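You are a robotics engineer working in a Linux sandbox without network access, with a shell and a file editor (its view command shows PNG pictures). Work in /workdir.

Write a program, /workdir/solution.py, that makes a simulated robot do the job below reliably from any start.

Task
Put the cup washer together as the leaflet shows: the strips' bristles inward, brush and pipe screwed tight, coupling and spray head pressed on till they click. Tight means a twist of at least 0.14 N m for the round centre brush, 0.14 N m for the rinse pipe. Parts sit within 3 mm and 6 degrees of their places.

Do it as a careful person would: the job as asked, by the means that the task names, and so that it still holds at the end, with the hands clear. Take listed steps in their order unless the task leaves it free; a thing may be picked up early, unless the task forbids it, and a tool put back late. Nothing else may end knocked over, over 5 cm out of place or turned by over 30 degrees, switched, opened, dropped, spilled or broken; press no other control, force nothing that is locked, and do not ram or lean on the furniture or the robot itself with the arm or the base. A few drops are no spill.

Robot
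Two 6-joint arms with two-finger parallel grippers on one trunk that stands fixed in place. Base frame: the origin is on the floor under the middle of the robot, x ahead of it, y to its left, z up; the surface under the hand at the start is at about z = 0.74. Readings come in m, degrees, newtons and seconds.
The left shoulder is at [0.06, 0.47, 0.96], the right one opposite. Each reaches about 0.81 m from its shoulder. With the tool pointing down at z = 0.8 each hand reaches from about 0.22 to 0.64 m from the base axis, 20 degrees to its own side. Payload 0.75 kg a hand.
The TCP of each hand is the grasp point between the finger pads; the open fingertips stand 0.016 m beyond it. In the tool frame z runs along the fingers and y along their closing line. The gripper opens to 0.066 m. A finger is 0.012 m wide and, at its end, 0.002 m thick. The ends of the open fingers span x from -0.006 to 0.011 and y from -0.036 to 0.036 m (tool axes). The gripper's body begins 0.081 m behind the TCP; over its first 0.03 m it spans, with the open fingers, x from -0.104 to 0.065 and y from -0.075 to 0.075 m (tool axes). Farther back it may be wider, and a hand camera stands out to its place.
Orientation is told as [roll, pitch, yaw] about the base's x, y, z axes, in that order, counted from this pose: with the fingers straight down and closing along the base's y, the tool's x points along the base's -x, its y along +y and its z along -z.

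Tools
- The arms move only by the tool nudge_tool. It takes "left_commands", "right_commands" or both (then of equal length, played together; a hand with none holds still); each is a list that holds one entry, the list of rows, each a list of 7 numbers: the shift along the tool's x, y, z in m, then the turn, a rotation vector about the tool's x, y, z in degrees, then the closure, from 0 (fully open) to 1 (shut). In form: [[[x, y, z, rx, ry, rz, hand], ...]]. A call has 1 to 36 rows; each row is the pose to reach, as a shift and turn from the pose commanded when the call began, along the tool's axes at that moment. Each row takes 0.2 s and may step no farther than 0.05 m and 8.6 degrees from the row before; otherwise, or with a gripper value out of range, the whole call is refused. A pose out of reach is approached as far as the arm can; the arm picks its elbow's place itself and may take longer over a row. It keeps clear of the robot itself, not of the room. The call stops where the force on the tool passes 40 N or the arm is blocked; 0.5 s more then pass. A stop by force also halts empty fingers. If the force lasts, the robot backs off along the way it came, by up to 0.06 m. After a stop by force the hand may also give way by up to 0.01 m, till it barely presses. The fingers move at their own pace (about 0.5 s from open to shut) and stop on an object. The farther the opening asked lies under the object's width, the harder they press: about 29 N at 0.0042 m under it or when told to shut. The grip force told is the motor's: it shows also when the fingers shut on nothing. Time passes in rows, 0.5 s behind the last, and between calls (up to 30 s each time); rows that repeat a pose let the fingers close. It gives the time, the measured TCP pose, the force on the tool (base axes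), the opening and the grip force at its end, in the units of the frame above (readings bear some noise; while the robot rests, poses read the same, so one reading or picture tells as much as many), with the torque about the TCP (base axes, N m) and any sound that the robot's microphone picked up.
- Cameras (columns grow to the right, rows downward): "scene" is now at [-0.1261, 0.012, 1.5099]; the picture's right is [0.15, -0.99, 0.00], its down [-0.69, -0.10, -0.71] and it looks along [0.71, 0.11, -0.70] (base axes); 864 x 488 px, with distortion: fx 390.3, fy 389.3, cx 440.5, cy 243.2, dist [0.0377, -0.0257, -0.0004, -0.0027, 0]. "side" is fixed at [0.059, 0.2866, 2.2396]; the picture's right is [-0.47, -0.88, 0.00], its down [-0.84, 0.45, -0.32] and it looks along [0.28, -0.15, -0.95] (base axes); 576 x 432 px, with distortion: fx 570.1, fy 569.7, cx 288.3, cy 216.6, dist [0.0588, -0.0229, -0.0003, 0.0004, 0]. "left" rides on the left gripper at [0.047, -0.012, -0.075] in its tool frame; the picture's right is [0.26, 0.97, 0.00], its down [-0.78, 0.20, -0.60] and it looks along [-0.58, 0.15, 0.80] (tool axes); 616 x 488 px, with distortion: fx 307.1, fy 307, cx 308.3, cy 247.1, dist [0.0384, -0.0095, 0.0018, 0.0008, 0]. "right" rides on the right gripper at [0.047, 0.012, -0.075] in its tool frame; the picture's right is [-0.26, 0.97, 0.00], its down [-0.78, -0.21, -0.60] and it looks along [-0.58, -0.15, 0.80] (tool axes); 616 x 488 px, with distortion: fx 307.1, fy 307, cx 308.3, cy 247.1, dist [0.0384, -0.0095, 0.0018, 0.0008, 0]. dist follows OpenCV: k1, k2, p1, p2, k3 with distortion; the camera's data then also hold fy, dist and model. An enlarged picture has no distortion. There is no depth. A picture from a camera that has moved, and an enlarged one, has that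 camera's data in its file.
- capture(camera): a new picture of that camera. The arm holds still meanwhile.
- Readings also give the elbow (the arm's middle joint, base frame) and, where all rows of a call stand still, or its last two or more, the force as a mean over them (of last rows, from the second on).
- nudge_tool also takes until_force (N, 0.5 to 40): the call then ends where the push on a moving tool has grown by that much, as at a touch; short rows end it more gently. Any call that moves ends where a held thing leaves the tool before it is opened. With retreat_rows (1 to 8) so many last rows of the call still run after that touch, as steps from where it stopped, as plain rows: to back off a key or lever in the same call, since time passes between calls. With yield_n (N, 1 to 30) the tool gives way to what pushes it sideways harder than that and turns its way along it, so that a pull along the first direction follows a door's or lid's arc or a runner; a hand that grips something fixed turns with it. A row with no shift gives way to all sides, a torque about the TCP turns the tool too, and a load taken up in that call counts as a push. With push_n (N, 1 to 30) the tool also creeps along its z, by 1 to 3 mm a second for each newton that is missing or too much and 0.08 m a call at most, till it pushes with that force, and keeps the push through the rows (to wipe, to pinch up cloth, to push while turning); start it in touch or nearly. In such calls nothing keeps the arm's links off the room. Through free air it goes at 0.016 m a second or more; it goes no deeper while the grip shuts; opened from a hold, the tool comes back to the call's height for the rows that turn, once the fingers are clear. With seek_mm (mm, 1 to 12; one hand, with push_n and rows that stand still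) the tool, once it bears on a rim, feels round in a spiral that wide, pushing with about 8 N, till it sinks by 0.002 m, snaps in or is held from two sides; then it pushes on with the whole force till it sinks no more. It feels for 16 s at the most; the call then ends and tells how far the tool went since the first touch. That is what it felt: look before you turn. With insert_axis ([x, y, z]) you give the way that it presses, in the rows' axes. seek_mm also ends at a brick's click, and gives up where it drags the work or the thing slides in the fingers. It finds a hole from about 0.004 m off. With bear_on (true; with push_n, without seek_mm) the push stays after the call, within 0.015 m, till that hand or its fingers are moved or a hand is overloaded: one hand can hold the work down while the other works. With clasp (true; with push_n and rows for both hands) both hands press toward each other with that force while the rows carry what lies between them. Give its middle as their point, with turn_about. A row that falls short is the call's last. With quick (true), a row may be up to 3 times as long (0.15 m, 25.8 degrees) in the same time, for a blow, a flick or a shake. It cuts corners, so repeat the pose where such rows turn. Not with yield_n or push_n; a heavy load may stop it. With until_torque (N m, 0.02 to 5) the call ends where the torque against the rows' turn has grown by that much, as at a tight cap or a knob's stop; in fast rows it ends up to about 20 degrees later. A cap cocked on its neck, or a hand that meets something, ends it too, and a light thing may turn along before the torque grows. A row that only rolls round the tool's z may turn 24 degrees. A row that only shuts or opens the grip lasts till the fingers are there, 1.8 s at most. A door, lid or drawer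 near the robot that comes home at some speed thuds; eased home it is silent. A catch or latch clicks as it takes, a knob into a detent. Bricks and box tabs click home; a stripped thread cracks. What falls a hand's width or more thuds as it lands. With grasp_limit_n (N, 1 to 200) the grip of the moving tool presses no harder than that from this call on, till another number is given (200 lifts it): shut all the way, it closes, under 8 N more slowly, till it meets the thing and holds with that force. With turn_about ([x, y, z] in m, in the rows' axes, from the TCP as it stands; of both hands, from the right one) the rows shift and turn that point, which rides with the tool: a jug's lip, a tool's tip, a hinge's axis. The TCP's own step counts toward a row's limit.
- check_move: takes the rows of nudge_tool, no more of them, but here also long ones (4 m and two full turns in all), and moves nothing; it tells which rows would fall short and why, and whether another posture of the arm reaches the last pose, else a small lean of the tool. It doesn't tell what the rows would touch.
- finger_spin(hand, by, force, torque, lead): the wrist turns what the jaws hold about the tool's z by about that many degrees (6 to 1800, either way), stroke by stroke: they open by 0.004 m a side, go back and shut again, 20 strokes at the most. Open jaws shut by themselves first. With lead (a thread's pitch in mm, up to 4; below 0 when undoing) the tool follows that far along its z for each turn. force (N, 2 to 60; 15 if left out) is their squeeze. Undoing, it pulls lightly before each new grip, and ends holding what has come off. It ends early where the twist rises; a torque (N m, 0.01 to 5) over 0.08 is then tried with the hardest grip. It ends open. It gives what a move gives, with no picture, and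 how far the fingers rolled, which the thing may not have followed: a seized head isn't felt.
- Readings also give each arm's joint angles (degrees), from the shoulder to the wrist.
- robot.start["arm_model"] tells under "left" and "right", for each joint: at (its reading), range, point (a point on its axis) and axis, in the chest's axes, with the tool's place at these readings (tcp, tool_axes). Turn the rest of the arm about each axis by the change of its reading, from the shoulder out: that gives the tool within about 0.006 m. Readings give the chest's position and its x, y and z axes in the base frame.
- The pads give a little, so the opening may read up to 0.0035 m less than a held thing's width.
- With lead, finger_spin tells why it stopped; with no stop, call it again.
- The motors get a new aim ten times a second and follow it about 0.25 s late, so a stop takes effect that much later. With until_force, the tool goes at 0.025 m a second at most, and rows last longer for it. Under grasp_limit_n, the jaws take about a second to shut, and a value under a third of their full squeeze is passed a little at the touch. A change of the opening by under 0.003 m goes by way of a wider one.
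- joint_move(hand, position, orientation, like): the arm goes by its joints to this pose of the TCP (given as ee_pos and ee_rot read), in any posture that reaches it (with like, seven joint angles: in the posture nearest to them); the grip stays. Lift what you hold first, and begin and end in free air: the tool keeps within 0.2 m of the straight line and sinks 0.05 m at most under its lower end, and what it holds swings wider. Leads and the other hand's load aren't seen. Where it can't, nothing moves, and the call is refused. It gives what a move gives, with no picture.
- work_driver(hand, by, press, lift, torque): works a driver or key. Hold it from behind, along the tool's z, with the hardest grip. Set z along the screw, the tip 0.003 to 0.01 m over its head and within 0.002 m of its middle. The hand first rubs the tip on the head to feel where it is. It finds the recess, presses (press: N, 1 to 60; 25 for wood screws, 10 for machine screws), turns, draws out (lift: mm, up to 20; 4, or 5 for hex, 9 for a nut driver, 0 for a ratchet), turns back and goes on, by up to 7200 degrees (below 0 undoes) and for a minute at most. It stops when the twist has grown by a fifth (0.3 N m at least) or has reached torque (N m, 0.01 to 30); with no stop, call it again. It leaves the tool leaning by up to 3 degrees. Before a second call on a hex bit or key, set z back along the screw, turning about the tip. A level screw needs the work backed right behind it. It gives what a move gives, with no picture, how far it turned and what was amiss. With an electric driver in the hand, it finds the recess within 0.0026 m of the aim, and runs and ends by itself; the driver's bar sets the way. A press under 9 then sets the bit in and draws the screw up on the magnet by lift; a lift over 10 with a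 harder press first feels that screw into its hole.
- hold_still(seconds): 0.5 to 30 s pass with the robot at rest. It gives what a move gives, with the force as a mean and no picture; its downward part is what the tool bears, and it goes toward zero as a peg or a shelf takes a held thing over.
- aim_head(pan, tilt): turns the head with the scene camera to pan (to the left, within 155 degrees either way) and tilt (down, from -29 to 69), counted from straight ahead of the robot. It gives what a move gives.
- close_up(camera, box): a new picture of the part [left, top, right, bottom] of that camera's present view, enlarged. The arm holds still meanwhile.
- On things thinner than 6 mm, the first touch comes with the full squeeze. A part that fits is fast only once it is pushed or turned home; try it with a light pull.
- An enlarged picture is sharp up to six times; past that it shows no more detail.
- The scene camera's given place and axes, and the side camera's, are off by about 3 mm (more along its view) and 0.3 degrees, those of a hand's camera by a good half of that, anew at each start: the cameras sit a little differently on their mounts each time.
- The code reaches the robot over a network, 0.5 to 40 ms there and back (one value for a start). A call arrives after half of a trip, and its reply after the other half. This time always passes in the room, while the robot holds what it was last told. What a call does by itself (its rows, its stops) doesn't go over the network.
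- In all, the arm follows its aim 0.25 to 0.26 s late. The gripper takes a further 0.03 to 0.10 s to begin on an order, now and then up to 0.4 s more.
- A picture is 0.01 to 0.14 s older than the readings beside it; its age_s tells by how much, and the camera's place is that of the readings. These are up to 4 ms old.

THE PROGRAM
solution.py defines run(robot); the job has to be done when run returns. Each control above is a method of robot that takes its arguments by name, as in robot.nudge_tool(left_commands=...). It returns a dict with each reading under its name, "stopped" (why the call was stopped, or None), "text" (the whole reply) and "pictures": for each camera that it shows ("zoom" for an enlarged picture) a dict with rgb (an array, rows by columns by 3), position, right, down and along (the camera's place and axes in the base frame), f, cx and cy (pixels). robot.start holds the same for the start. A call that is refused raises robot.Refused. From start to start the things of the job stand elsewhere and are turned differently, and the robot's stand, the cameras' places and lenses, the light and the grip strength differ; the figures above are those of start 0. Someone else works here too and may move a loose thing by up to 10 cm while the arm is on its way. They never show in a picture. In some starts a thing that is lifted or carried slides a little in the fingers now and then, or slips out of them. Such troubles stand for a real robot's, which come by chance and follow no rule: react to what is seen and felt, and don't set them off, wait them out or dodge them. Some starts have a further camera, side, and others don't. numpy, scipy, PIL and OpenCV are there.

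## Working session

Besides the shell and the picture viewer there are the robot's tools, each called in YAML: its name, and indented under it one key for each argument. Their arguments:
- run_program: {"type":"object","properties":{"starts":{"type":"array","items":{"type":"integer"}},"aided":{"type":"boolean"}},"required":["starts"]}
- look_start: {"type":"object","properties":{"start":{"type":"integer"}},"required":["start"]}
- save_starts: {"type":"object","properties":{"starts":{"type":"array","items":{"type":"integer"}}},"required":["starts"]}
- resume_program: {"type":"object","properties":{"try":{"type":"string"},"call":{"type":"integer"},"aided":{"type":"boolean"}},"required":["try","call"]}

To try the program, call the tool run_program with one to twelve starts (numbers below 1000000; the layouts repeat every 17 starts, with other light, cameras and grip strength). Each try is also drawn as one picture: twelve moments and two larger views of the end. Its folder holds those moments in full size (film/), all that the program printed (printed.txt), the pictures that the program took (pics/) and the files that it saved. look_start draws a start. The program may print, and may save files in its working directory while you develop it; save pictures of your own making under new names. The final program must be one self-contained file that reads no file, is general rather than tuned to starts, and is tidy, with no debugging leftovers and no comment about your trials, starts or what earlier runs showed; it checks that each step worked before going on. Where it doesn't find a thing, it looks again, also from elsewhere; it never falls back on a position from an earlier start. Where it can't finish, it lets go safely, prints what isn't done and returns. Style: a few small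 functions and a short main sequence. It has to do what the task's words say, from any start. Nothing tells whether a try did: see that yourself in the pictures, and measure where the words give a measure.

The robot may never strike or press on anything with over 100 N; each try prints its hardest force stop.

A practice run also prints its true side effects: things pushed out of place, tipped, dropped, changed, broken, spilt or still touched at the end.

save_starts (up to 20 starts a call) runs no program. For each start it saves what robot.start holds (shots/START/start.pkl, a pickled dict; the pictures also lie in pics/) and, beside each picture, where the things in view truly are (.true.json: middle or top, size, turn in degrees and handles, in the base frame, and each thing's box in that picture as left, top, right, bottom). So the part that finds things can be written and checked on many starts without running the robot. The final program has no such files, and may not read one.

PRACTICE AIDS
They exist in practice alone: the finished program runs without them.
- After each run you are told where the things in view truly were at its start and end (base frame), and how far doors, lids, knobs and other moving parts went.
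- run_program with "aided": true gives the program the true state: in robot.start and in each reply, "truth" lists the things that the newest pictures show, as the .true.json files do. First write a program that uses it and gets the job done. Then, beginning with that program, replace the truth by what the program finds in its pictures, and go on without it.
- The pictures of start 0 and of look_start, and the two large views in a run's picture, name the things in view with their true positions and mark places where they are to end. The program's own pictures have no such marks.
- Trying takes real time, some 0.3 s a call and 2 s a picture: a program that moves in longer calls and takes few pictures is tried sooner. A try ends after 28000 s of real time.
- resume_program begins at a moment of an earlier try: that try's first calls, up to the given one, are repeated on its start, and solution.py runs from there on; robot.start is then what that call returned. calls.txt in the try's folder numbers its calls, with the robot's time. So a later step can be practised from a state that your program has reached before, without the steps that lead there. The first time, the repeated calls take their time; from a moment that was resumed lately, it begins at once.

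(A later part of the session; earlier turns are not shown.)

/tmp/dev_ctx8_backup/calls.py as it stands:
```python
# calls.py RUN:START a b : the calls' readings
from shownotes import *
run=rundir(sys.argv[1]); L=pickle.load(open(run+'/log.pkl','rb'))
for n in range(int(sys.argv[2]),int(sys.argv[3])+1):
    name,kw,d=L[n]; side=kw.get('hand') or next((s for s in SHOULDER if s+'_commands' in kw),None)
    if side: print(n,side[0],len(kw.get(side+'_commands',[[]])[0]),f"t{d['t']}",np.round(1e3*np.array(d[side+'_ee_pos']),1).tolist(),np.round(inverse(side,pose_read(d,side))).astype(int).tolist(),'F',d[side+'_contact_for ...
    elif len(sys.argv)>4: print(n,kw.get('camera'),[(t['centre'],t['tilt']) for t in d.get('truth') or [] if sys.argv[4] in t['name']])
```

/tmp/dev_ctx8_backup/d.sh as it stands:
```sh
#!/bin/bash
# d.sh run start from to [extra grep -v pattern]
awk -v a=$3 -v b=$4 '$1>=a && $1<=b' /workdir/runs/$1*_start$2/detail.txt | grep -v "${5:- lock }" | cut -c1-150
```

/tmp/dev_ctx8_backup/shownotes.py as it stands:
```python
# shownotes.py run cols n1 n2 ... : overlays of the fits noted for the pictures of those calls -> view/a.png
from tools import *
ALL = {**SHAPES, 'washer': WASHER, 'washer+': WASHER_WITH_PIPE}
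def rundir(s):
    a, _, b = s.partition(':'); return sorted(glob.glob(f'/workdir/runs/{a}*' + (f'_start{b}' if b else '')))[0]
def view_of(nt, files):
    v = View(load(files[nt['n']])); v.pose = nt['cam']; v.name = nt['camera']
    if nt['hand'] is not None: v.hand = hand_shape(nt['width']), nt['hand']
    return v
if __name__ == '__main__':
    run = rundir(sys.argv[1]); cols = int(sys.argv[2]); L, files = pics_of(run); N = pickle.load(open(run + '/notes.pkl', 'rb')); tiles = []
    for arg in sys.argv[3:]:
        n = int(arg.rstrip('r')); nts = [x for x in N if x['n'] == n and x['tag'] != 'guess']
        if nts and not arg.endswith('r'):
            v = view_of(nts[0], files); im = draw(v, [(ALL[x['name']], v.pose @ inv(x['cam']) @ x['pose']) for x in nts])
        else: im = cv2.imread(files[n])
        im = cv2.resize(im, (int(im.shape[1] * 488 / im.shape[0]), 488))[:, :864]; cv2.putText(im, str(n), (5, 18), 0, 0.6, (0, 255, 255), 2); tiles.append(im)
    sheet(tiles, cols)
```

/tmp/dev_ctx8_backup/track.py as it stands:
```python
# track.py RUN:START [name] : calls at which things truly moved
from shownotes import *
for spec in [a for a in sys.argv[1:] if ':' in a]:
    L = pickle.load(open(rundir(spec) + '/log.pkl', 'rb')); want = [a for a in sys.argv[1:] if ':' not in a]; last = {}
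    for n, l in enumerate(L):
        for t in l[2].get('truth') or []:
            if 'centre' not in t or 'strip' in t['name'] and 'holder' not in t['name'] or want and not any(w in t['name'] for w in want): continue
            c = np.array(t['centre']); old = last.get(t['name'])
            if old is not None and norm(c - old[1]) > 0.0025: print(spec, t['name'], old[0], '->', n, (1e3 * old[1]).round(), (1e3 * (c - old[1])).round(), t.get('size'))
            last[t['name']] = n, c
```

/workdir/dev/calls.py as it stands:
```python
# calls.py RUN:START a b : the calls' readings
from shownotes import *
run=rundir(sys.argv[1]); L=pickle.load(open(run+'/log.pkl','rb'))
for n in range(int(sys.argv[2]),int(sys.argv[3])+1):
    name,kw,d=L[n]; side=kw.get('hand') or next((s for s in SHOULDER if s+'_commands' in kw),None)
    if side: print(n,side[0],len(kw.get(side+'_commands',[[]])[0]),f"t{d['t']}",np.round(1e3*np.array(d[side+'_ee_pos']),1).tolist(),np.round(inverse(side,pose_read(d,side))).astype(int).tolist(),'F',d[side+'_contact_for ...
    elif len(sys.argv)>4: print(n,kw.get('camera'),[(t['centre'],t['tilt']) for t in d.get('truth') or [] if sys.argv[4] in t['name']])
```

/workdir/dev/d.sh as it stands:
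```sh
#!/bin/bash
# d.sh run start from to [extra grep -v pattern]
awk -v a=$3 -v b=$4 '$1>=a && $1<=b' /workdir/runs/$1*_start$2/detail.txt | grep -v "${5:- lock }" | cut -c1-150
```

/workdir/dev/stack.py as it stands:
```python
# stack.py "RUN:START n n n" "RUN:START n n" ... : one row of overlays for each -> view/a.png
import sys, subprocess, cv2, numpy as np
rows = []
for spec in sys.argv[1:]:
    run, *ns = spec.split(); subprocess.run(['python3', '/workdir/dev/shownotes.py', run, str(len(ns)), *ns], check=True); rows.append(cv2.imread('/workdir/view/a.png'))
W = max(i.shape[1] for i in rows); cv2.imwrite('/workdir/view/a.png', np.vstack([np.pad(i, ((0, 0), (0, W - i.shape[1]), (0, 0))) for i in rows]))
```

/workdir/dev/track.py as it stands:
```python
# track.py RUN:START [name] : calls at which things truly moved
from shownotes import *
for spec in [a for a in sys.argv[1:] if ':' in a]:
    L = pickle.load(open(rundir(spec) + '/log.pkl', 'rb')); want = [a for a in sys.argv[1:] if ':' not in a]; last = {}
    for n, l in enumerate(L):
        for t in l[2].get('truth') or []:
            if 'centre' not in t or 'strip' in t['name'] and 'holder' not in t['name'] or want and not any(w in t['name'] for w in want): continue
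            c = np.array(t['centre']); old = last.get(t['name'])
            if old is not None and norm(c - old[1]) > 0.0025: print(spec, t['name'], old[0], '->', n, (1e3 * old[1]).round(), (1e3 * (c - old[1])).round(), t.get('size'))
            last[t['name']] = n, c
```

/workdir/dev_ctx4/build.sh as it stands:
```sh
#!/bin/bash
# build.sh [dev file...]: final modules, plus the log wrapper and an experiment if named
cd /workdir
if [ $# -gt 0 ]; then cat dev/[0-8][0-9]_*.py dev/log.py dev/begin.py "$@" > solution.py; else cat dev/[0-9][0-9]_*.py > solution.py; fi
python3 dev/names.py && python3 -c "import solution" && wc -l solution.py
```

```bash
cd /workdir; F='lock\|refine\|slid\|held\| = \|dragged\|stroke\|pressed\|entered'; dev/d.sh 023 157 128 330 | grep -v "$F" | cut -c1-140; echo; dev/d.sh 023 160 0 410 | grep -v "$F" | cut -c1-140
```

```text
128 t266 PRINT cage True
128 t266 STEP sieve
128 t266 PRINT Trouble: no hand can bring the sieve to its seat
143 t304 STEP sieve
143 t304 plan 0.29 ['socket', 'socket'] 7 []
149 t318 took right socket 0.0318 0.031
160 t338 towed [-0.3 1.3 0 0 0 -0.2]
160 t338 plan 0.14 ['boss'] 3 []
166 t349 took right boss 0.0258 0.0256
175 t365 towed [1.6 -2.7 -0 0 0 1.3]
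175 t365 PRINT Trouble: no hand can bring the sieve to its seat
196 t437 STEP sieve
196 t437 aside sieve right [0.432 -0.36] [-0.822 -0.449 -0.352]
198 t448 spot r sieve 0.37 [1.4 -2.4 -1.9 -0.7 -1.4 -0.3]
198 t448 PRINT Trouble: the sieve is not where it was seen
227 t541 STEP sieve
227 t541 PRINT Trouble: no hand can bring the sieve to its seat
248 t635 STEP sieve
248 t635 plan 0.13 ['socket'] 2 []
255 t652 took right socket 0.0309 0.031
265 t669 towed [3.6 -0.5 0 0 0 -0.5]
265 t669 PRINT Trouble: no hand can bring the sieve to its seat
286 t742 STEP sieve
286 t742 PRINT Trouble: no hand can bring the sieve to its seat
313 t839 STEP sieve
313 t839 PRINT Trouble: no hand can bring the sieve to its seat
328 t904 CRASH Traceback (most recent call last):
328 t904 END cpu 420

15 t24 STEP ring
15 t24 plan 0.75 ['socket', 'socket'] 8 ['sieve']
15 t24 aside sieve left [0.436 0.272] [0 0 1]
17 t58 spot l sieve 0.80 [-0.6 -8 1 -0.1 -0.1 -0]
19 t60 spot l sieve 0.84 [-0.2 0.1 -0.2 -0 -0.1 0]
22 t65 took left sieve 0.0106 0.012
36 t92 plan 0.63 ['socket', 'socket'] 8 []
43 t107 took left socket 0.032 0.031
53 t125 towed [8.6 -9.5 -0 0 0 -2.2]
53 t125 plan 0.58 ['socket', 'socket'] 6 []
60 t140 took left socket 0.031 0.031
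71 t160 towed [7 -3.9 0 0 0 -0.5]
71 t160 hold ring left 0 0.021
73 t166 spot l ring 0.91 [4.4 -5.6 0.7 -0 -0.2 -0]
75 t168 spot l ring 0.88 [-0.8 0.3 0.1 -0 -0.2 -0]
77 t172 took left ring 0.0179 0.021
80 t178 DROP ring [424 386 932] lean [-28.1 5.5] yaw -15
81 t179 HEARD heard: thud
81 t179 PRINT Trouble: dropped on purpose
109 t249 STEP ring
109 t249 hold ring left 0 0.021
111 t258 spot l ring 0.48 [-6.6 -4.7 -0.7 -0 -0 0]
111 t258 PRINT Trouble: the ring is not where it was seen
140 t328 STEP ring
140 t328 hold ring left 0 0.021
143 t341 spot l ring 0.47 [11.8 9.5 1.2 -0 0.1 0]
143 t341 PRINT Trouble: the ring is not where it was seen
172 t414 STEP ring
172 t414 plan 0.43 ['socket'] 2 []
181 t433 took left socket 0.031 0.031
189 t446 towed [3.6 -0.9 0 0 0 0]
189 t446 plan 0.65 ['nipple', 'nipple', 'socket', 'nipple'] 17 []
198 t467 took right nipple 0.0147 0.0142
210 t490 towed [7.9 -5.1 -0 0 0 -2]
210 t490 plan 0.47 ['nipple', 'socket', 'socket'] 12 []
219 t508 took right nipple 0.0147 0.0142
232 t530 towed [6.6 -4.7 0 0 0 -2.5]
232 t530 plan 0.33 ['socket', 'nipple'] 9 []
241 t547 took left socket 0.032 0.031
254 t570 surprise [51.7 -9.9 -0 -0 -0 5.1]
254 t570 towed [16.4 6.9 -0 0 0 1.7]
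254 t570 plan 0.21 ['nipple', 'socket'] 3 []
260 t583 took right nipple 0.0144 0.0142
268 t597 towed [-1.8 -4.7 0 0 0 0.7]
268 t597 plan 0.12 ['socket'] 2 []
277 t614 took right socket 0.031 0.031
287 t632 towed [-2.8 -0.1 -0 0 0 -1.3]
287 t632 PRINT Trouble: no hand can bring the ring to its seat
314 t697 STEP ring
314 t697 plan 2.42 ['socket', 'socket'] 10 ['sleeve', 'coupling']
314 t697 aside sleeve right [0.46 -0.352] [0 0 1]
316 t711 spot r sleeve 0.81 [-1.4 0.7 -0.4 0 -0 0]
319 t714 spot r sleeve 0.74 [-1.3 -1.4 0.2 -0 -0 0]
322 t719 took right sleeve 0.0224 0.024
335 t744 plan 2.31 ['socket', 'socket'] 10 ['coupling']
335 t744 aside coupling right [0.268 -0.292] [0 0 1]
338 t758 spot r coupling 0.72 [-2 -1.8 -0.4 -0 0 0]
341 t761 spot r coupling 0.71 [0.2 0.1 0.4 0 -0 0]
343 t764 took right coupling 0.0272 0.028
357 t795 plan 2.2 ['socket', 'socket'] 10 []
363 t812 took right socket 0.032 0.031
376 t834 towed [6 3.6 -0 0 0 -0.4]
376 t834 plan 2.05 ['socket'] 4 []
383 t851 took right socket 0.032 0.031
393 t868 towed [5.5 8.2 0 0 0 1.5]
393 t868 plan 1.92 ['socket'] 2 []
400 t886 took right socket 0.0317 0.031
408 t900 towed [-0.5 1.5 0 0 0 0.1]
408 t900 plan 1.83 [] 1 []
408 t900 hold ring left 0 0.021
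409 t912 CRASH Traceback (most recent call last):
409 t912 END cpu 144
```

```bash
cd /workdir && export OMP_NUM_THREADS=1 OPENBLAS_NUM_THREADS=1 && python3 dev/stack.py "023:160 90r 111 143" "023:157 13r 137r 198"; cat dev/guesses.py; python3 dev/guesses.py 023:157 0 15 sieve;  python3 dev/guesses.py 023:157 128 145 sieve; python3 dev/track.py 023:160 ring
```

```text
# guesses.py RUN:START a b name : the best guesses noted between two calls, and the truth
from shownotes import *
run = rundir(sys.argv[1]); a, b, name = int(sys.argv[2]), int(sys.argv[3]), sys.argv[4]; L, files = pics_of(run); N = pickle.load(open(run + '/notes.pkl', 'rb')); tiles = []
print({(tuple(t['centre']), t['tilt']) for l in L[a:b + 1] for t in l[2].get('truth') or [] if TRUE[name] in t['name'] and 'holder' not in t['name']})
for g in sorted([x for x in N if x['tag'] == 'guess' and x['name'] == name and a <= x['n'] <= b], key=lambda x: -x['extra'][-1])[:6]:
    print('  ', g['n'], g['camera'], (g['pose'][:3, 3] * 1e3).round(), g['pose'][:3, 2].round(2), 'share %.2f tone %.2f shown %.2f score %.2f' % (g['share'], *g['extra'][1:]))
    v = view_of(g, files); im = draw(v, [(ALL[name], g['pose'])], scale=2); c = (2 * v.project(ALL[name].corners(g['pose']).mean(0))).astype(int).clip(0); tiles.append(np.pad(im, ((140, 140), (140, 140), (0, 0)))[c[1]:c[1] + 280, c[0]:c[0] + 280])
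sheet(tiles, 6)
{((0.591, -0.188, 0.754), 0)}
   14 scene [ 595. -185.  740.] [-0.  0.  1.] share 0.66 tone 0.44 shown 1.00 score 0.88
   14 scene [ 595. -185.  740.] [-0.  0.  1.] share 0.66 tone 0.44 shown 1.00 score 0.88
   14 scene [546. 207. 740.] [-0. -0.  1.] share 0.35 tone 0.67 shown 1.00 score 0.65
   14 scene [635. -25. 740.] [ 0. -0.  1.] share 0.32 tone 0.87 shown 1.00 score 0.62
   14 scene [727.  54. 739.] [ 0. -0.  1.] share 0.32 tone 0.61 shown 0.90 score 0.62
   14 scene [727.  54. 739.] [ 0. -0.  1.] share 0.32 tone 0.61 shown 0.90 score 0.62
{((0.591, -0.188, 0.754), 0)}
   142 right [791. 170. 756.] [ 0.72  0.6  -0.36] share 0.76 tone 0.43 shown 1.00 score 0.89
   142 right [ 433. -108.  791.] [ 0.88  0.29 -0.37] share 0.70 tone 0.45 shown 0.90 score 0.85
   137 scene [ 570. -242.  756.] [ 0.88 -0.3  -0.36] share 0.66 tone 0.74 shown 0.61 score 0.83
   137 scene [ 570. -242.  756.] [ 0.88 -0.3  -0.36] share 0.66 tone 0.74 shown 0.61 score 0.83
   136 scene [ 428. -105.  790.] [ 0.93 -0.   -0.37] share 0.78 tone 0.24 shown 0.93 score 0.82
   136 scene [ 428. -105.  790.] [ 0.93 -0.   -0.37] share 0.78 tone 0.24 shown 0.93 score 0.82
023:160 grey pot ring 76 -> 77 [436. 272. 757.] [ 2. -3.  2.] [0.137, 0.137, 0.034]
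023:160 grey pot ring 77 -> 78 [438. 269. 759.] [-1.  0. 10.] [0.137, 0.137, 0.034]
023:160 grey pot ring 78 -> 79 [437. 269. 769.] [  3.   0. 205.] [0.137, 0.137, 0.034]
023:160 grey pot ring 79 -> 80 [440. 269. 974.] [-25. 121. -31.] [0.137, 0.137, 0.034]
023:160 grey pot ring 80 -> 81 [415. 390. 943.] [  63.  -42. -184.] [0.137, 0.137, 0.034]
```

```bash
cd /workdir && export OMP_NUM_THREADS=1 OPENBLAS_NUM_THREADS=1 && python3 dev/guesses.py 023:160 82 109 ring; python3 dev/stack.py "023:160 90r 111r 143" "023:157 14r 137r"
```

```text
{((0.478, 0.348, 0.757), 180)}
   96 right [475. 344. 742.] [-0.  0.  1.] share 0.65 tone 0.29 shown 0.85 score 0.80
   96 right [475. 344. 742.] [-0.  0.  1.] share 0.65 tone 0.29 shown 0.85 score 0.80
   90 scene [471. 337. 740.] [ 0. -0.  1.] share 0.56 tone 0.40 shown 0.96 score 0.76
   90 scene [471. 337. 740.] [ 0. -0.  1.] share 0.56 tone 0.40 shown 0.96 score 0.76
   90 scene [471. 337. 740.] [ 0. -0.  1.] share 0.56 tone 0.40 shown 0.96 score 0.76
   108 right [476. 346. 742.] [0. 0. 1.] share 0.75 tone 0.16 shown 0.98 score 0.74
```

View /workdir/view/a.png

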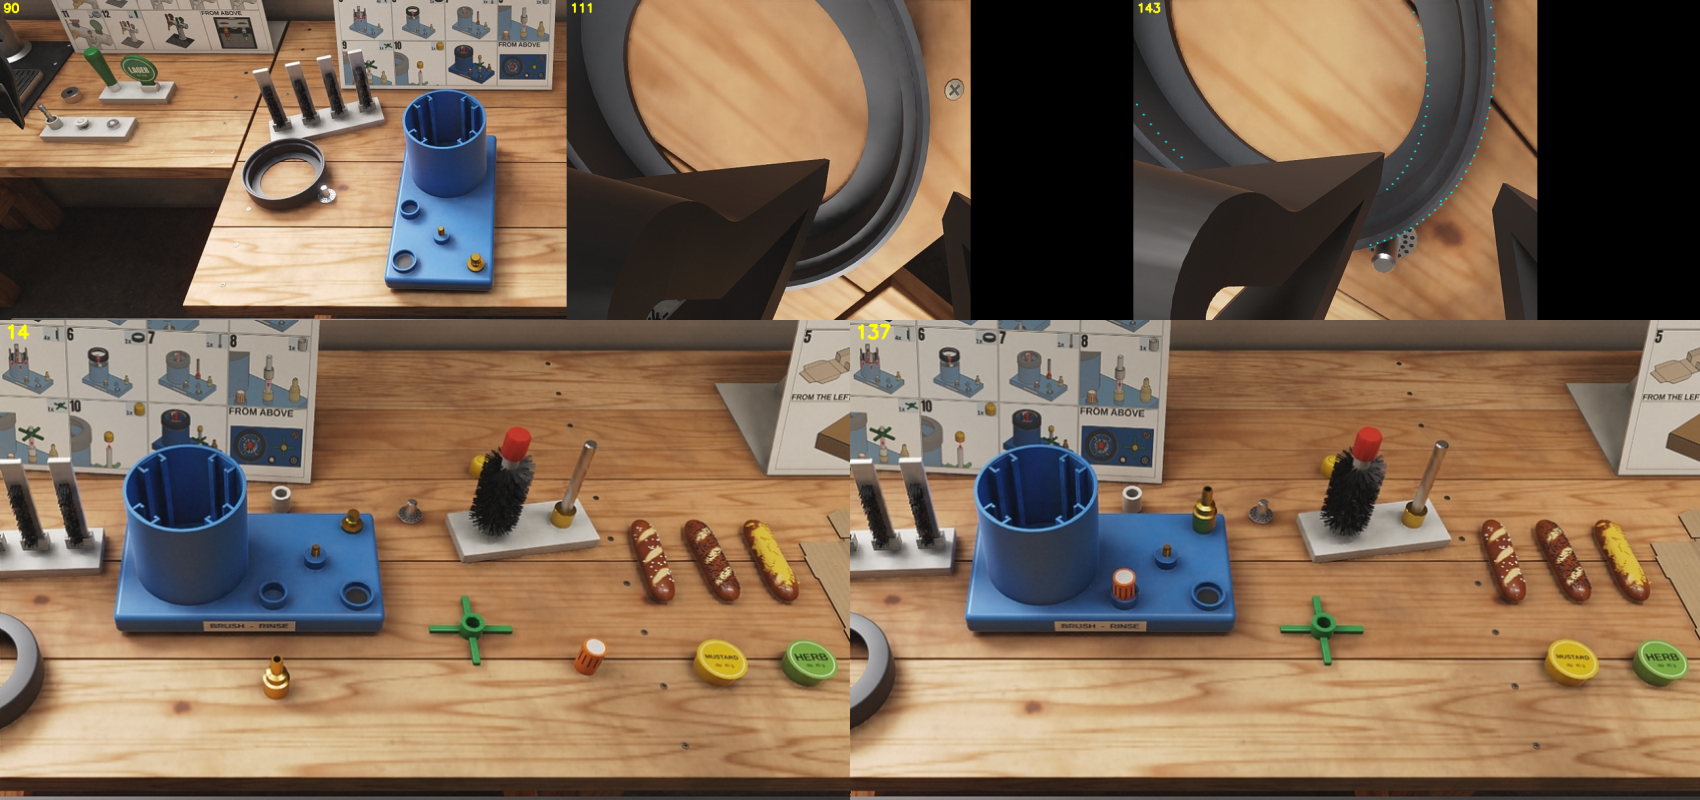

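```bash
cd /workdir && export OMP_NUM_THREADS=1 OPENBLAS_NUM_THREADS=1; F='lock\|refine\|slid\|held\| = \|dragged\|stroke\|pressed\|entered\|towed\|took.*\(sock\|boss\|nip\)'; dev/d.sh 023 162 155 440 | grep -v "$F" | cut -c1-140; python3 dev/track.py 023:162 cage | tail -8; echo; dev/d.sh 023 169 20 50 | grep -v "$F" | cut -c1-140;  dev/d.sh 023 169 194 420 | grep -v "$F" | cut -c1-140; python3 dev/track.py 023:169 head
```

```text
155 t313 took left cage 0.0223 0.024
157 t318 DROP cage [584 71 953] lean [0.2 -0.4] yaw -30
158 t319 HEARD heard: thud
158 t319 PRINT Trouble: dropped on purpose
168 t330 STEP cage
168 t330 aside cage left [0.553 0.272] [0.789 -0.614 0.0123]
170 t355 spot l cage 0.76 [0.9 -1.3 1.1 1.4 0.7 -1]
172 t356 spot l cage 0.77 [-0 0.2 0.2 -0.1 -0 -0.1]
174 t359 took left cage 0.0221 0.024
190 t390 aside cage left [0.586 0.265] [-0.928 0.373 0.0123]
192 t403 spot l cage 0.74 [3.3 -1.4 -0.8 0.3 0.4 0.1]
194 t405 spot l cage 0.71 [-0.1 -0.1 0.2 -0.1 -0.1 0]
196 t408 took left cage 0.0221 0.024
210 t439 aside cage left [0.586 0.253] [-0.932 0.363 0.0123]
212 t447 spot l cage 0.78 [-1.6 -7.1 -0.3 -0.8 -1.9 -2.4]
214 t449 spot l cage 0.72 [0.1 0.4 0.3 -0.3 -0.6 0.2]
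217 t453 took left cage 0.0221 0.024
231 t480 aside cage left [0.586 0.253] [-0.924 0.381 0.0123]
233 t488 spot l cage 0.76 [5.8 -2.1 -0.2 -0.8 -2 -0.6]
235 t490 spot l cage 0.70 [0.2 0.2 0.1 -0.2 -0.6 0.2]
240 t497 took left cage 0.0221 0.024
255 t525 aside cage left [0.586 0.253] [-0.924 0.382 0.0123]
257 t534 spot l cage 0.78 [2 0.5 -0.2 -0.8 -2 -0.3]
259 t536 spot l cage 0.71 [0.1 -0.1 0.2 -0.3 -0.6 -0.1]
262 t540 took left cage 0.0221 0.024
278 t570 aside cage left [0.586 0.253] [-0.924 0.382 0.0123]
280 t579 spot l cage 0.77 [5.1 0.2 -0.3 -0.8 -1.8 -0.6]
284 t584 spot l cage 0.70 [0.2 0.2 0.3 -0.3 -0.7 0.2]
286 t587 took left cage 0.0221 0.024
300 t614 PRINT Trouble: no hand can bring the cage to its seat
309 t620 STEP cage
309 t620 aside cage left [0.586 0.325] [-0.925 0.38 0.017]
311 t642 spot l cage 0.79 [0.3 -1.5 -0.8 -0.3 -0.7 -1.1]
315 t647 spot l cage 0.76 [0.3 0.1 -0.4 -0.3 -0.7 -0.3]
318 t651 took left cage 0.0221 0.024
332 t684 aside cage left [0.598 0.315] [-0.964 0.266 0.017]
334 t693 spot l cage 0.65 [-0.6 -0.5 2.1 -0.4 -1 1.3]
334 t693 PRINT Trouble: the cage faces the other way
345 t706 STEP cage
345 t706 aside cage left [0.61 0.375] [-0.965 0.261 0.00174]
347 t718 spot l cage 0.74 [-0 -0.2 -0.4 -0.5 -1.2 -0.1]
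349 t719 spot l cage 0.73 [-0.1 0.4 -0.3 -0.1 -0.2 0]
351 t722 took left cage 0.0226 0.024
365 t756 aside cage left [0.623 0.389] [-0.985 0.17 0.00174]
367 t765 spot l cage 0.68 [-1 -12.7 -0.1 -0.3 -1.3 1.8]
371 t770 spot l cage 0.68 [-0.2 -0.2 0.4 -0.1 -0.4 -0.6]
373 t773 took left cage 0.0226 0.024
387 t800 aside cage left [0.623 0.389] [-0.99 0.143 0.00174]
389 t808 spot l cage 0.70 [3.8 3.7 0 -0.3 -1.9 -0.4]
391 t810 spot l cage 0.64 [-0.1 0.1 -0.1 -0 -0.1 0.1]
393 t813 took left cage 0.0221 0.024
408 t841 aside cage left [0.623 0.389] [-0.99 0.142 0.00174]
410 t849 spot l cage 0.70 [-1 0.8 -0.2 -0.3 -1.9 -0.2]
413 t852 spot l cage 0.66 [0.6 0 -0.1 0 -0 -0.3]
417 t858 took left cage 0.0221 0.024
430 t884 aside cage left [0.623 0.389] [-0.99 0.142 0.00174]
432 t894 spot l cage 0.71 [0.9 0.4 0.1 -0.3 -1.9 -0.1]
434 t895 spot l cage 0.66 [0.2 0.2 -0.2 0 0 -0]
436 t898 took left cage 0.0221 0.024
437 t900 CRASH Traceback (most recent call last):
437 t900 END cpu 154
023:162 orange tablet cage 396 -> 397 [600. 402. 786.] [ -1.  -3. -27.] [0.024, 0.024, 0.038]
023:162 orange tablet cage 399 -> 400 [600. 399. 758.] [-1.  0. -6.] [0.024, 0.024, 0.038]
023:162 orange tablet cage 417 -> 418 [598. 399. 752.] [-1. -1. 11.] [0.024, 0.024, 0.038]
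023:162 orange tablet cage 418 -> 419 [597. 398. 763.] [  1.   0. 207.] [0.024, 0.024, 0.038]
023:162 orange tablet cage 419 -> 420 [598. 398. 970.] [   3.    1. -184.] [0.024, 0.024, 0.038]
023:162 orange tablet cage 420 -> 421 [601. 399. 786.] [ -2.   0. -26.] [0.024, 0.024, 0.038]
023:162 orange tablet cage 421 -> 422 [599. 399. 760.] [ 0.  0. -7.] [0.024, 0.024, 0.038]
023:162 orange tablet cage 436 -> 437 [600. 399. 752.] [-1.  0. 11.] [0.024, 0.024, 0.038]

20 t65 STEP pipe
20 t65 plan 0.67 ['nipple', 'nipple', 'boss'] 9 ['sieve', 'coupling']
20 t65 aside sieve right [0.364 -0.232] [0 0 1]
22 t74 spot r sieve 0.82 [0.9 -0.3 -2.9 0.1 -0.1 -0]
26 t78 spot r sieve 0.79 [-0.4 -0.7 0 0 -0.1 -0]
28 t81 took right sieve 0.0106 0.012
30 t86 HEARD heard: thud
41 t98 STEP pipe
41 t98 plan 0.67 ['nipple', 'nipple', 'boss'] 9 ['sieve', 'coupling']
41 t98 aside sieve right [0.364 -0.232] [0 0 1]
43 t116 spot r sieve 0.75 [-2.4 1.1 -2 0.1 -0 0]
45 t118 spot r sieve 0.71 [-0.6 -0.2 0.1 0.1 -0.1 -0]
47 t122 took right sieve 0.0107 0.012
194 t431 PRINT pipe True
194 t431 STEP head
194 t431 hold head right 10 0.024
197 t441 spot r head 0.79 [-2.8 -1.4 1.5 -0 -0 -0]
200 t444 spot r head 0.79 [-0.5 -0.2 0.3 0 -0 0]
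202 t447 took right head 0.0226 0.024
205 t454 DROP head [517 -17.9 968] lean [-26.4 -25.9] yaw 173
206 t456 HEARD heard: thud
206 t456 PRINT Trouble: dropped on purpose
216 t469 STEP head
216 t469 plan 0.56 ['nipple'] 4 []
232 t508 plan 0.86 ['nipple', 'nipple', 'nipple'] 6 []
246 t537 plan 0.9 ['nipple'] 3 ['coupling', 'ring']
246 t537 aside coupling left [0.268 -0.04] [0 0 1]
249 t548 spot l coupling 0.72 [2.4 -1.9 0.1 0 -0 -0]
251 t550 spot l coupling 0.74 [-0.1 -0.3 -0 -0 -0 0]
257 t559 took left coupling 0.0274 0.028
273 t593 plan 0.78 ['nipple'] 3 ['ring']
273 t593 aside ring left [0.424 0.428] [0 0 1]
275 t600 spot l ring 0.92 [-1.2 -0.5 -0 -0 -0.1 0]
277 t602 spot l ring 0.92 [-0.3 -0.1 0.1 -0.1 -0.1 -0]
279 t605 took left ring 0.019 0.021
294 t633 plan 0.62 ['nipple'] 3 []
309 t662 plan 1.02 ['nipple', 'socket'] 6 ['ring']
309 t662 aside ring left [0.556 0.608] [0 0 1]
311 t675 spot l ring 0.91 [3.3 0.7 1.8 -0.1 0 -0]
313 t676 spot l ring 0.91 [-0.9 0.3 -0.7 0 0.1 -0]
316 t681 took left ring 0.0186 0.021
331 t717 plan 0.86 ['nipple', 'socket'] 6 []
349 t751 plan 0.65 ['socket'] 2 []
365 t778 PRINT Trouble: no hand can bring the head to its seat
374 t788 STEP head
374 t788 PRINT Trouble: no hand can bring the head to its seat
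383 t811 STEP head
383 t811 PRINT Trouble: no hand can bring the head to its seat
392 t824 STEP head
392 t824 aside head right [0.299 0.0127] [-0.68 0.733 6.12e-17]
395 t852 spot r head 0.64 [3.8 -1.5 -3.5 0.3 -2.6 -0.1]
395 t852 PRINT Trouble: the head faces the other way
406 t869 STEP head
406 t869 PRINT Trouble: no hand can bring the head to its seat
415 t880 STEP head
415 t880 aside head right [0.299 0.0127] [-0.68 0.733 6.12e-17]
416 t909 CRASH Traceback (most recent call last):
416 t909 END cpu 168
023:169 yellow spray head 202 -> 203 [ 302. -275.  751.] [ 0.  1. 16.] [0.024, 0.024, 0.022]
023:169 yellow spray head 203 -> 204 [ 302. -274.  767.] [  0.  -2. 204.] [0.024, 0.024, 0.022]
023:169 yellow spray head 204 -> 205 [ 302. -276.  971.] [211. 255.   4.] [0.024, 0.024, 0.022]
023:169 yellow spray head 205 -> 206 [513. -21. 975.] [ 128.   31. -224.] [0.024, 0.024, 0.022]
```

```bash
cd /workdir && export OMP_NUM_THREADS=1 OPENBLAS_NUM_THREADS=1; F='lock\|refine\|slid\|held\| = \|dragged\|stroke\|pressed\|entered\|towed\|took.*\(sock\|boss\|nip\)'; dev/d.sh 023 167 100 290 | grep -v "$F" | cut -c1-120; python3 dev/calls.py 023:167 128 138; for s in 153 157 158 159 161; do dev/d.sh 023 $s 0 500 | grep 'DROP\|aside\|hold\|PRINT' | cut -d' ' -f3- | cut -c1-60 | tr '\n' ';' | sed 's/PRINT Trouble: dropped on purpose;//g; s/lean[^;]*//g'; echo; done; python3 dev/shownotes.py 023:167 3 131 135 137 198 222 247
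```

```text
100 t229 DROP pipe [508 -446 958] lean [0 -0.2] yaw -60
101 t231 HEARD heard: thud
101 t231 PRINT Trouble: dropped on purpose
129 t312 STEP pipe
129 t312 hold pipe right 50 0.014
131 t337 spot r pipe 0.70 [-1.1 -0.7 -0.2 1.1 -0.1 5.4]
134 t341 spot r pipe 0.74 [-0.1 -0.4 1 0.9 -0.1 0]
138 t346 STOPPED stopped in row 4 (right hand): the force on the tool passed its limit at 41 N (the readings are from af
138 t346 PRINT Trouble: stopped in row 4 (right hand): the force on the tool passed its limit at 41 N (the readings are 
149 t359 STEP pipe
149 t359 hold pipe right 50 0.014
151 t368 spot r pipe 0.76 [-0.1 -0.1 0.2 0.3 -0 0.1]
155 t372 spot r pipe 0.72 [0.2 0.1 0 0.4 -0 -0.1]
159 t378 STOPPED stopped in row 4 (right hand): the force on the tool passed its limit at 41 N (the readings are from af
159 t378 PRINT Trouble: stopped in row 4 (right hand): the force on the tool passed its limit at 41 N (the readings are 
170 t391 STEP pipe
170 t391 hold pipe right 50 0.014
172 t398 spot r pipe 0.76 [-0.4 0.1 -0 -0.3 0 0.2]
174 t400 spot r pipe 0.76 [0.2 -0.2 0.2 -0.1 0 -0.1]
179 t406 STOPPED stopped in row 4 (right hand): the force on the tool passed its limit at 42 N (the readings are from af
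179 t406 PRINT Trouble: stopped in row 4 (right hand): the force on the tool passed its limit at 42 N (the readings are 
190 t419 STEP pipe
190 t419 hold pipe right 50 0.014
192 t427 spot r pipe 0.74 [0 0 -0.2 -0.1 0 0.1]
195 t430 spot r pipe 0.75 [0.2 0.3 -0 0.1 -0 0]
201 t438 PRINT Trouble: the fingers do not get round the pipe
212 t451 STEP pipe
212 t451 hold pipe right 50 0.014
214 t459 spot r pipe 0.72 [-0.2 0.2 -0.5 0 -0 -0]
218 t463 spot r pipe 0.76 [-0 -0.5 0.6 0.2 -0 -0.1]
224 t472 PRINT Trouble: the fingers do not get round the pipe
235 t485 STEP pipe
235 t485 hold pipe right 50 0.014
237 t492 spot r pipe 0.81 [0 0 -0 -0.3 0 0]
240 t495 spot r pipe 0.81 [0.1 0 -0.4 -0.2 0 -0.1]
242 t498 took right pipe 0.0127 0.014
272 t540 inspected [1.1 -0.8 -0.8] lean [0.6 -0.2] yaw 0 0.79
278 t561 spot r pipe 0.88 [-0.4 -0.4 -2.1 0.4 -0.4 0]
282 t565 spot r pipe 0.83 [0.1 0.2 0.5 -0 0 0]
287 t573 took right pipe 0.0128 0.014
129 r 16 t312.3 [279.5, -543.6, 1077.3] [-21, -24, 110, 2, 94, 2] F [-0.4, 0.7, -1.4] w 0.0599 0.1 
130 r 23 t337.3 [394.7, -523.5, 796.6] [-32, 28, 120, 49, 59, 38] F [-0.5, 1.0, -0.3] w 0.0299 0.0 
132 r 5 t339.3 [401.8, -528.2, 777.0] [-31, 34, 114, 47, 62, 36] F [-0.2, -0.3, 0.7] w 0.0299 0.1 
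133 r 4 t340.6 [403.4, -526.7, 776.7] [-31, 34, 114, 47, 61, 35] F [0.5, -1.0, -0.9] w 0.0299 0.2 
135 r 5 t342.2 [409.6, -528.2, 770.8] [-32, 36, 113, 49, 62, 34] F [-3.0, -1.7, 24.1] w 0.0304 1.7 
136 r 5 t343.8 [409.9, -527.8, 770.7] [-31, 36, 113, 49, 62, 33] F [-2.7, -0.9, 29.1] w 0.0304 1.2 
137 r 5 t345.3 [410.1, -527.7, 770.6] [-31, 36, 113, 49, 62, 33] F [-4.8, 1.7, 34.6] w 0.0304 1.0 
138 r 5 t346.5 [410.2, -527.1, 771.3] [-31, 36, 113, 49, 62, 33] F [0.0, -0.7, 6.1] w 0.03 0.3 stopped in row 4 (right hand): the force on the tool passed 
hold pipe right 20 0.014;PRINT pipe True;hold sleeve right 30 0.024;DROP sleeve [380 -313 960] ;hold sleeve right 30 0.024;PRINT sleeve True;hold head right 20 0.024;DROP head [286 -100 960] ;hold head right 20 0.024;PRINT head True;
hold coupling right 10 0.028;DROP coupling [344 -14.9 958] ;hold coupling right 10 0.028;PRINT coupling True;hold cage right 10 0.024;DROP cage [365 -353 960] ;hold cage right 50 0.024;PRINT cage True;PRINT Trouble: no hand can bring the sieve to its seat;PRINT Trouble: no hand can bring the sieve to its seat;aside sieve right [0.432 -0.36] [-0.822 -0.449 -0.352];PRINT Trouble: the sieve is not where it was seen;PRINT Trouble: no hand can bring the sieve to its seat;PRINT Trouble: no hand can bring the sieve to its seat;PRINT Trouble: no hand can bring the sieve to its seat;PRINT Trouble: no hand can bring the sieve to its seat;
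hold cage left 40 0.024;DROP cage [467 285 972] ;hold cage left 60 0.024;PRINT cage True;hold coupling right 10 0.028;DROP coupling [354 27.4 964] ;aside coupling right [0.342 -0.267] [-0.516 0.82 -0.249];hold coupling right 60 0.028;PRINT coupling True;
aside cage left [0.292 0.14] [0 0 1];aside sleeve right [0.304 -0.256] [0 0 1];aside head right [0.388 -0.28] [0 0 1];aside sieve left [0.268 0.008] [0 0 1];hold pipe right 0 0.014;DROP pipe [603 -474 958] ;hold pipe right 0 0.014;PRINT pipe True;hold head right 0 0.024;DROP head [393 -275 960] ;hold head right 0 0.024;PRINT head True;
aside rest right [0.4 -0.268] [0 0 1];aside cage left [0.304 0.164] [0 0 1];aside head right [0.292 -0.136] [0 0 1];aside coupling left [0.28 0.044] [0 0 1];hold brush right 45 0.026;DROP brush [539 -159 955] ;hold brush right 45 0.026;PRINT brush True;
```

View /workdir/view/a.png

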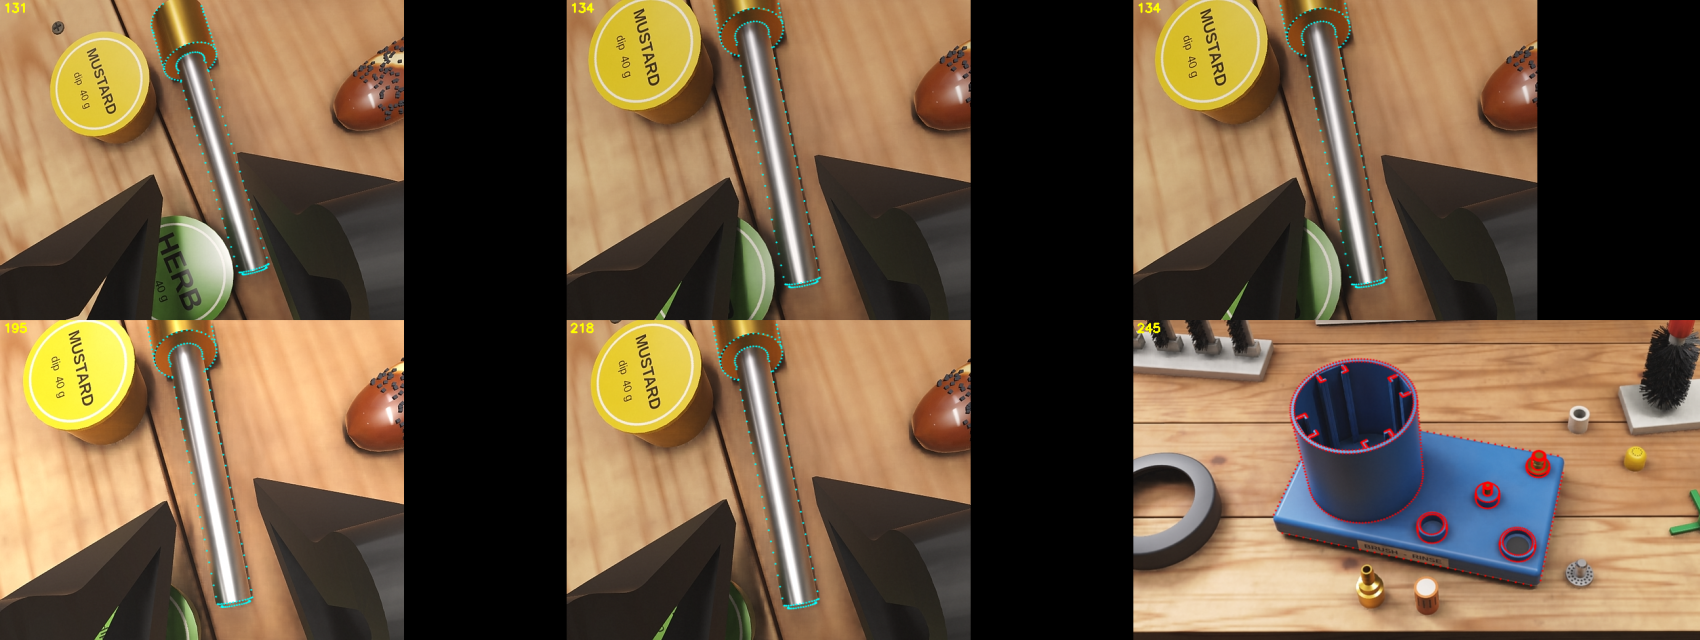

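```bash
cd /workdir && wc -l dev/[0-9][0-9]_*.py && cat dev/build.sh && cat dev/log.py
```

```text
   72 dev/10_geometry.py
  272 dev/20_fit.py
   68 dev/25_shapes.py
   66 dev/30_kin.py
  100 dev/40_arm.py
   90 dev/45_rig.py
  292 dev/50_plan.py
  292 dev/55_find.py
  239 dev/60_skills.py
  106 dev/70_fasten.py
  230 dev/75_tow.py
  136 dev/90_main.py
 1963 total
#!/bin/bash
# build.sh final | dev [experiment.py]
cd /workdir
if [ "$1" = final ]; then cat dev/[0-9][0-9]_*.py | grep -v '^ *note(' > solution.py; else cat dev/[0-9][0-9]_*.py dev/log.py $2 > solution.py; fi
python3 dev/names.py && python3 -c "import solution" && wc -l solution.py


import pickle, time, traceback
class Log:
    def __init__(self, robot):
        self.robot, self.start, self.Refused, self.log, self.t = robot, robot.start, robot.Refused, [], 0
        self.add('start', {}, robot.start)
    def add(self, name, kw, r):
        d = {k: v for k, v in r.items() if k != 'pictures'}
        d['pictures'] = {c: {k: v for k, v in p.items() if k != 'rgb'} for c, p in (r.get('pictures') or {}).items()}
        self.t = r.get('t', self.t)
        if 'CELL' in globals(): d['rig'] = CELL.rig.state.copy(); d['bias'] = {s: a.bias.copy() for s, a in CELL.arms.items()}
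        self.log.append((name, kw, d))
        if r.get('stopped') and 'until_torque' not in kw: note('STOPPED', r['stopped'])
        if 'heard' in r.get('text', ''): note('HEARD', r['text'][r['text'].index('heard'):][:40].split('\n')[0])
    def __getattr__(self, name):
        def call(**kw):
            if self.t > globals().get('LIMIT', 2300): raise SystemError('time limit of the practice log')
            r = getattr(self.robot, name)(**kw)
            self.add(name, kw, r)
            return r
        return call
    def save(self):
        pickle.dump(self.log, open('log.pkl', 'wb')); pickle.dump(NOTES, open('notes.pkl', 'wb')); open('detail.txt', 'w').write('\n'.join(LINES) + '\n')
np.set_printoptions(precision=2, suppress=True, linewidth=200, formatter={'float': lambda x: f'{x:.3g}' if abs(x) < 100 else f'{x:.0f}'})
NOTES, LINES = [], []
def fmt(x):
    if isinstance(x, np.ndarray) and x.shape == (6,): return str(np.round(x * [1e3, 1e3, 1e3, 1, 1, 1], 1))
    if isinstance(x, np.ndarray) and x.shape == (4, 4): return f'{np.round(1e3 * x[:3, 3], 1)} lean {np.degrees(x[:2, 2]).round(1)} yaw {bearing(x[:3, 0]):.0f}'
    return f'{x:.3g}' if isinstance(x, float) else str(x)
def note(tag, *a):
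    n = len(LOG.log) - 1
    if a and isinstance(a[0], View):
        view, shape, pose, share = a[:4]
        name = {id(v): k for k, v in {**SHAPES, 'washer': WASHER, 'washer+': WASHER_WITH_PIPE}.items()}.get(id(shape), '?')
        NOTES.append(dict(tag=tag, n=view.n, name=name, cam=view.pose, pose=pose, share=share, camera=view.name, width=view.opening, hand=view.hand and view.hand[1], extra=a[4:]))
        if tag == 'guess': return
        a = (view.name[0], name, f'{share:.2f}', *a[4:])
    LINES.append(f'{n} t{LOG.t:.0f} {tag} ' + ' '.join(map(fmt, a)))
    if tag == 'STEP': LOG.save()
_look, _Cell, _run, _print = Rig.look, Cell, run, print
def look(self, name, *a, **k):
    view = _look(self, name, *a, **k)
    view.n, view.opening = len(LOG.log) - 1, self.arms[name].width if name in self.arms else None
    return view
Rig.look = look
def Cell(robot):
    global CELL
    CELL = _Cell(robot)
    return CELL
def print(*a):
    note('PRINT', *a); _print(len(LOG.log) - 1, *a)
def run(robot):
    global LOG
    LOG = Log(robot); t0 = time.process_time()
    try: globals().get('experiment', _run)(LOG)
    except Exception: _print(traceback.format_exc()[-900:]); note('CRASH', traceback.format_exc())
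    finally: note('END', f'cpu {time.process_time() - t0:.0f}'); LOG.save()
```

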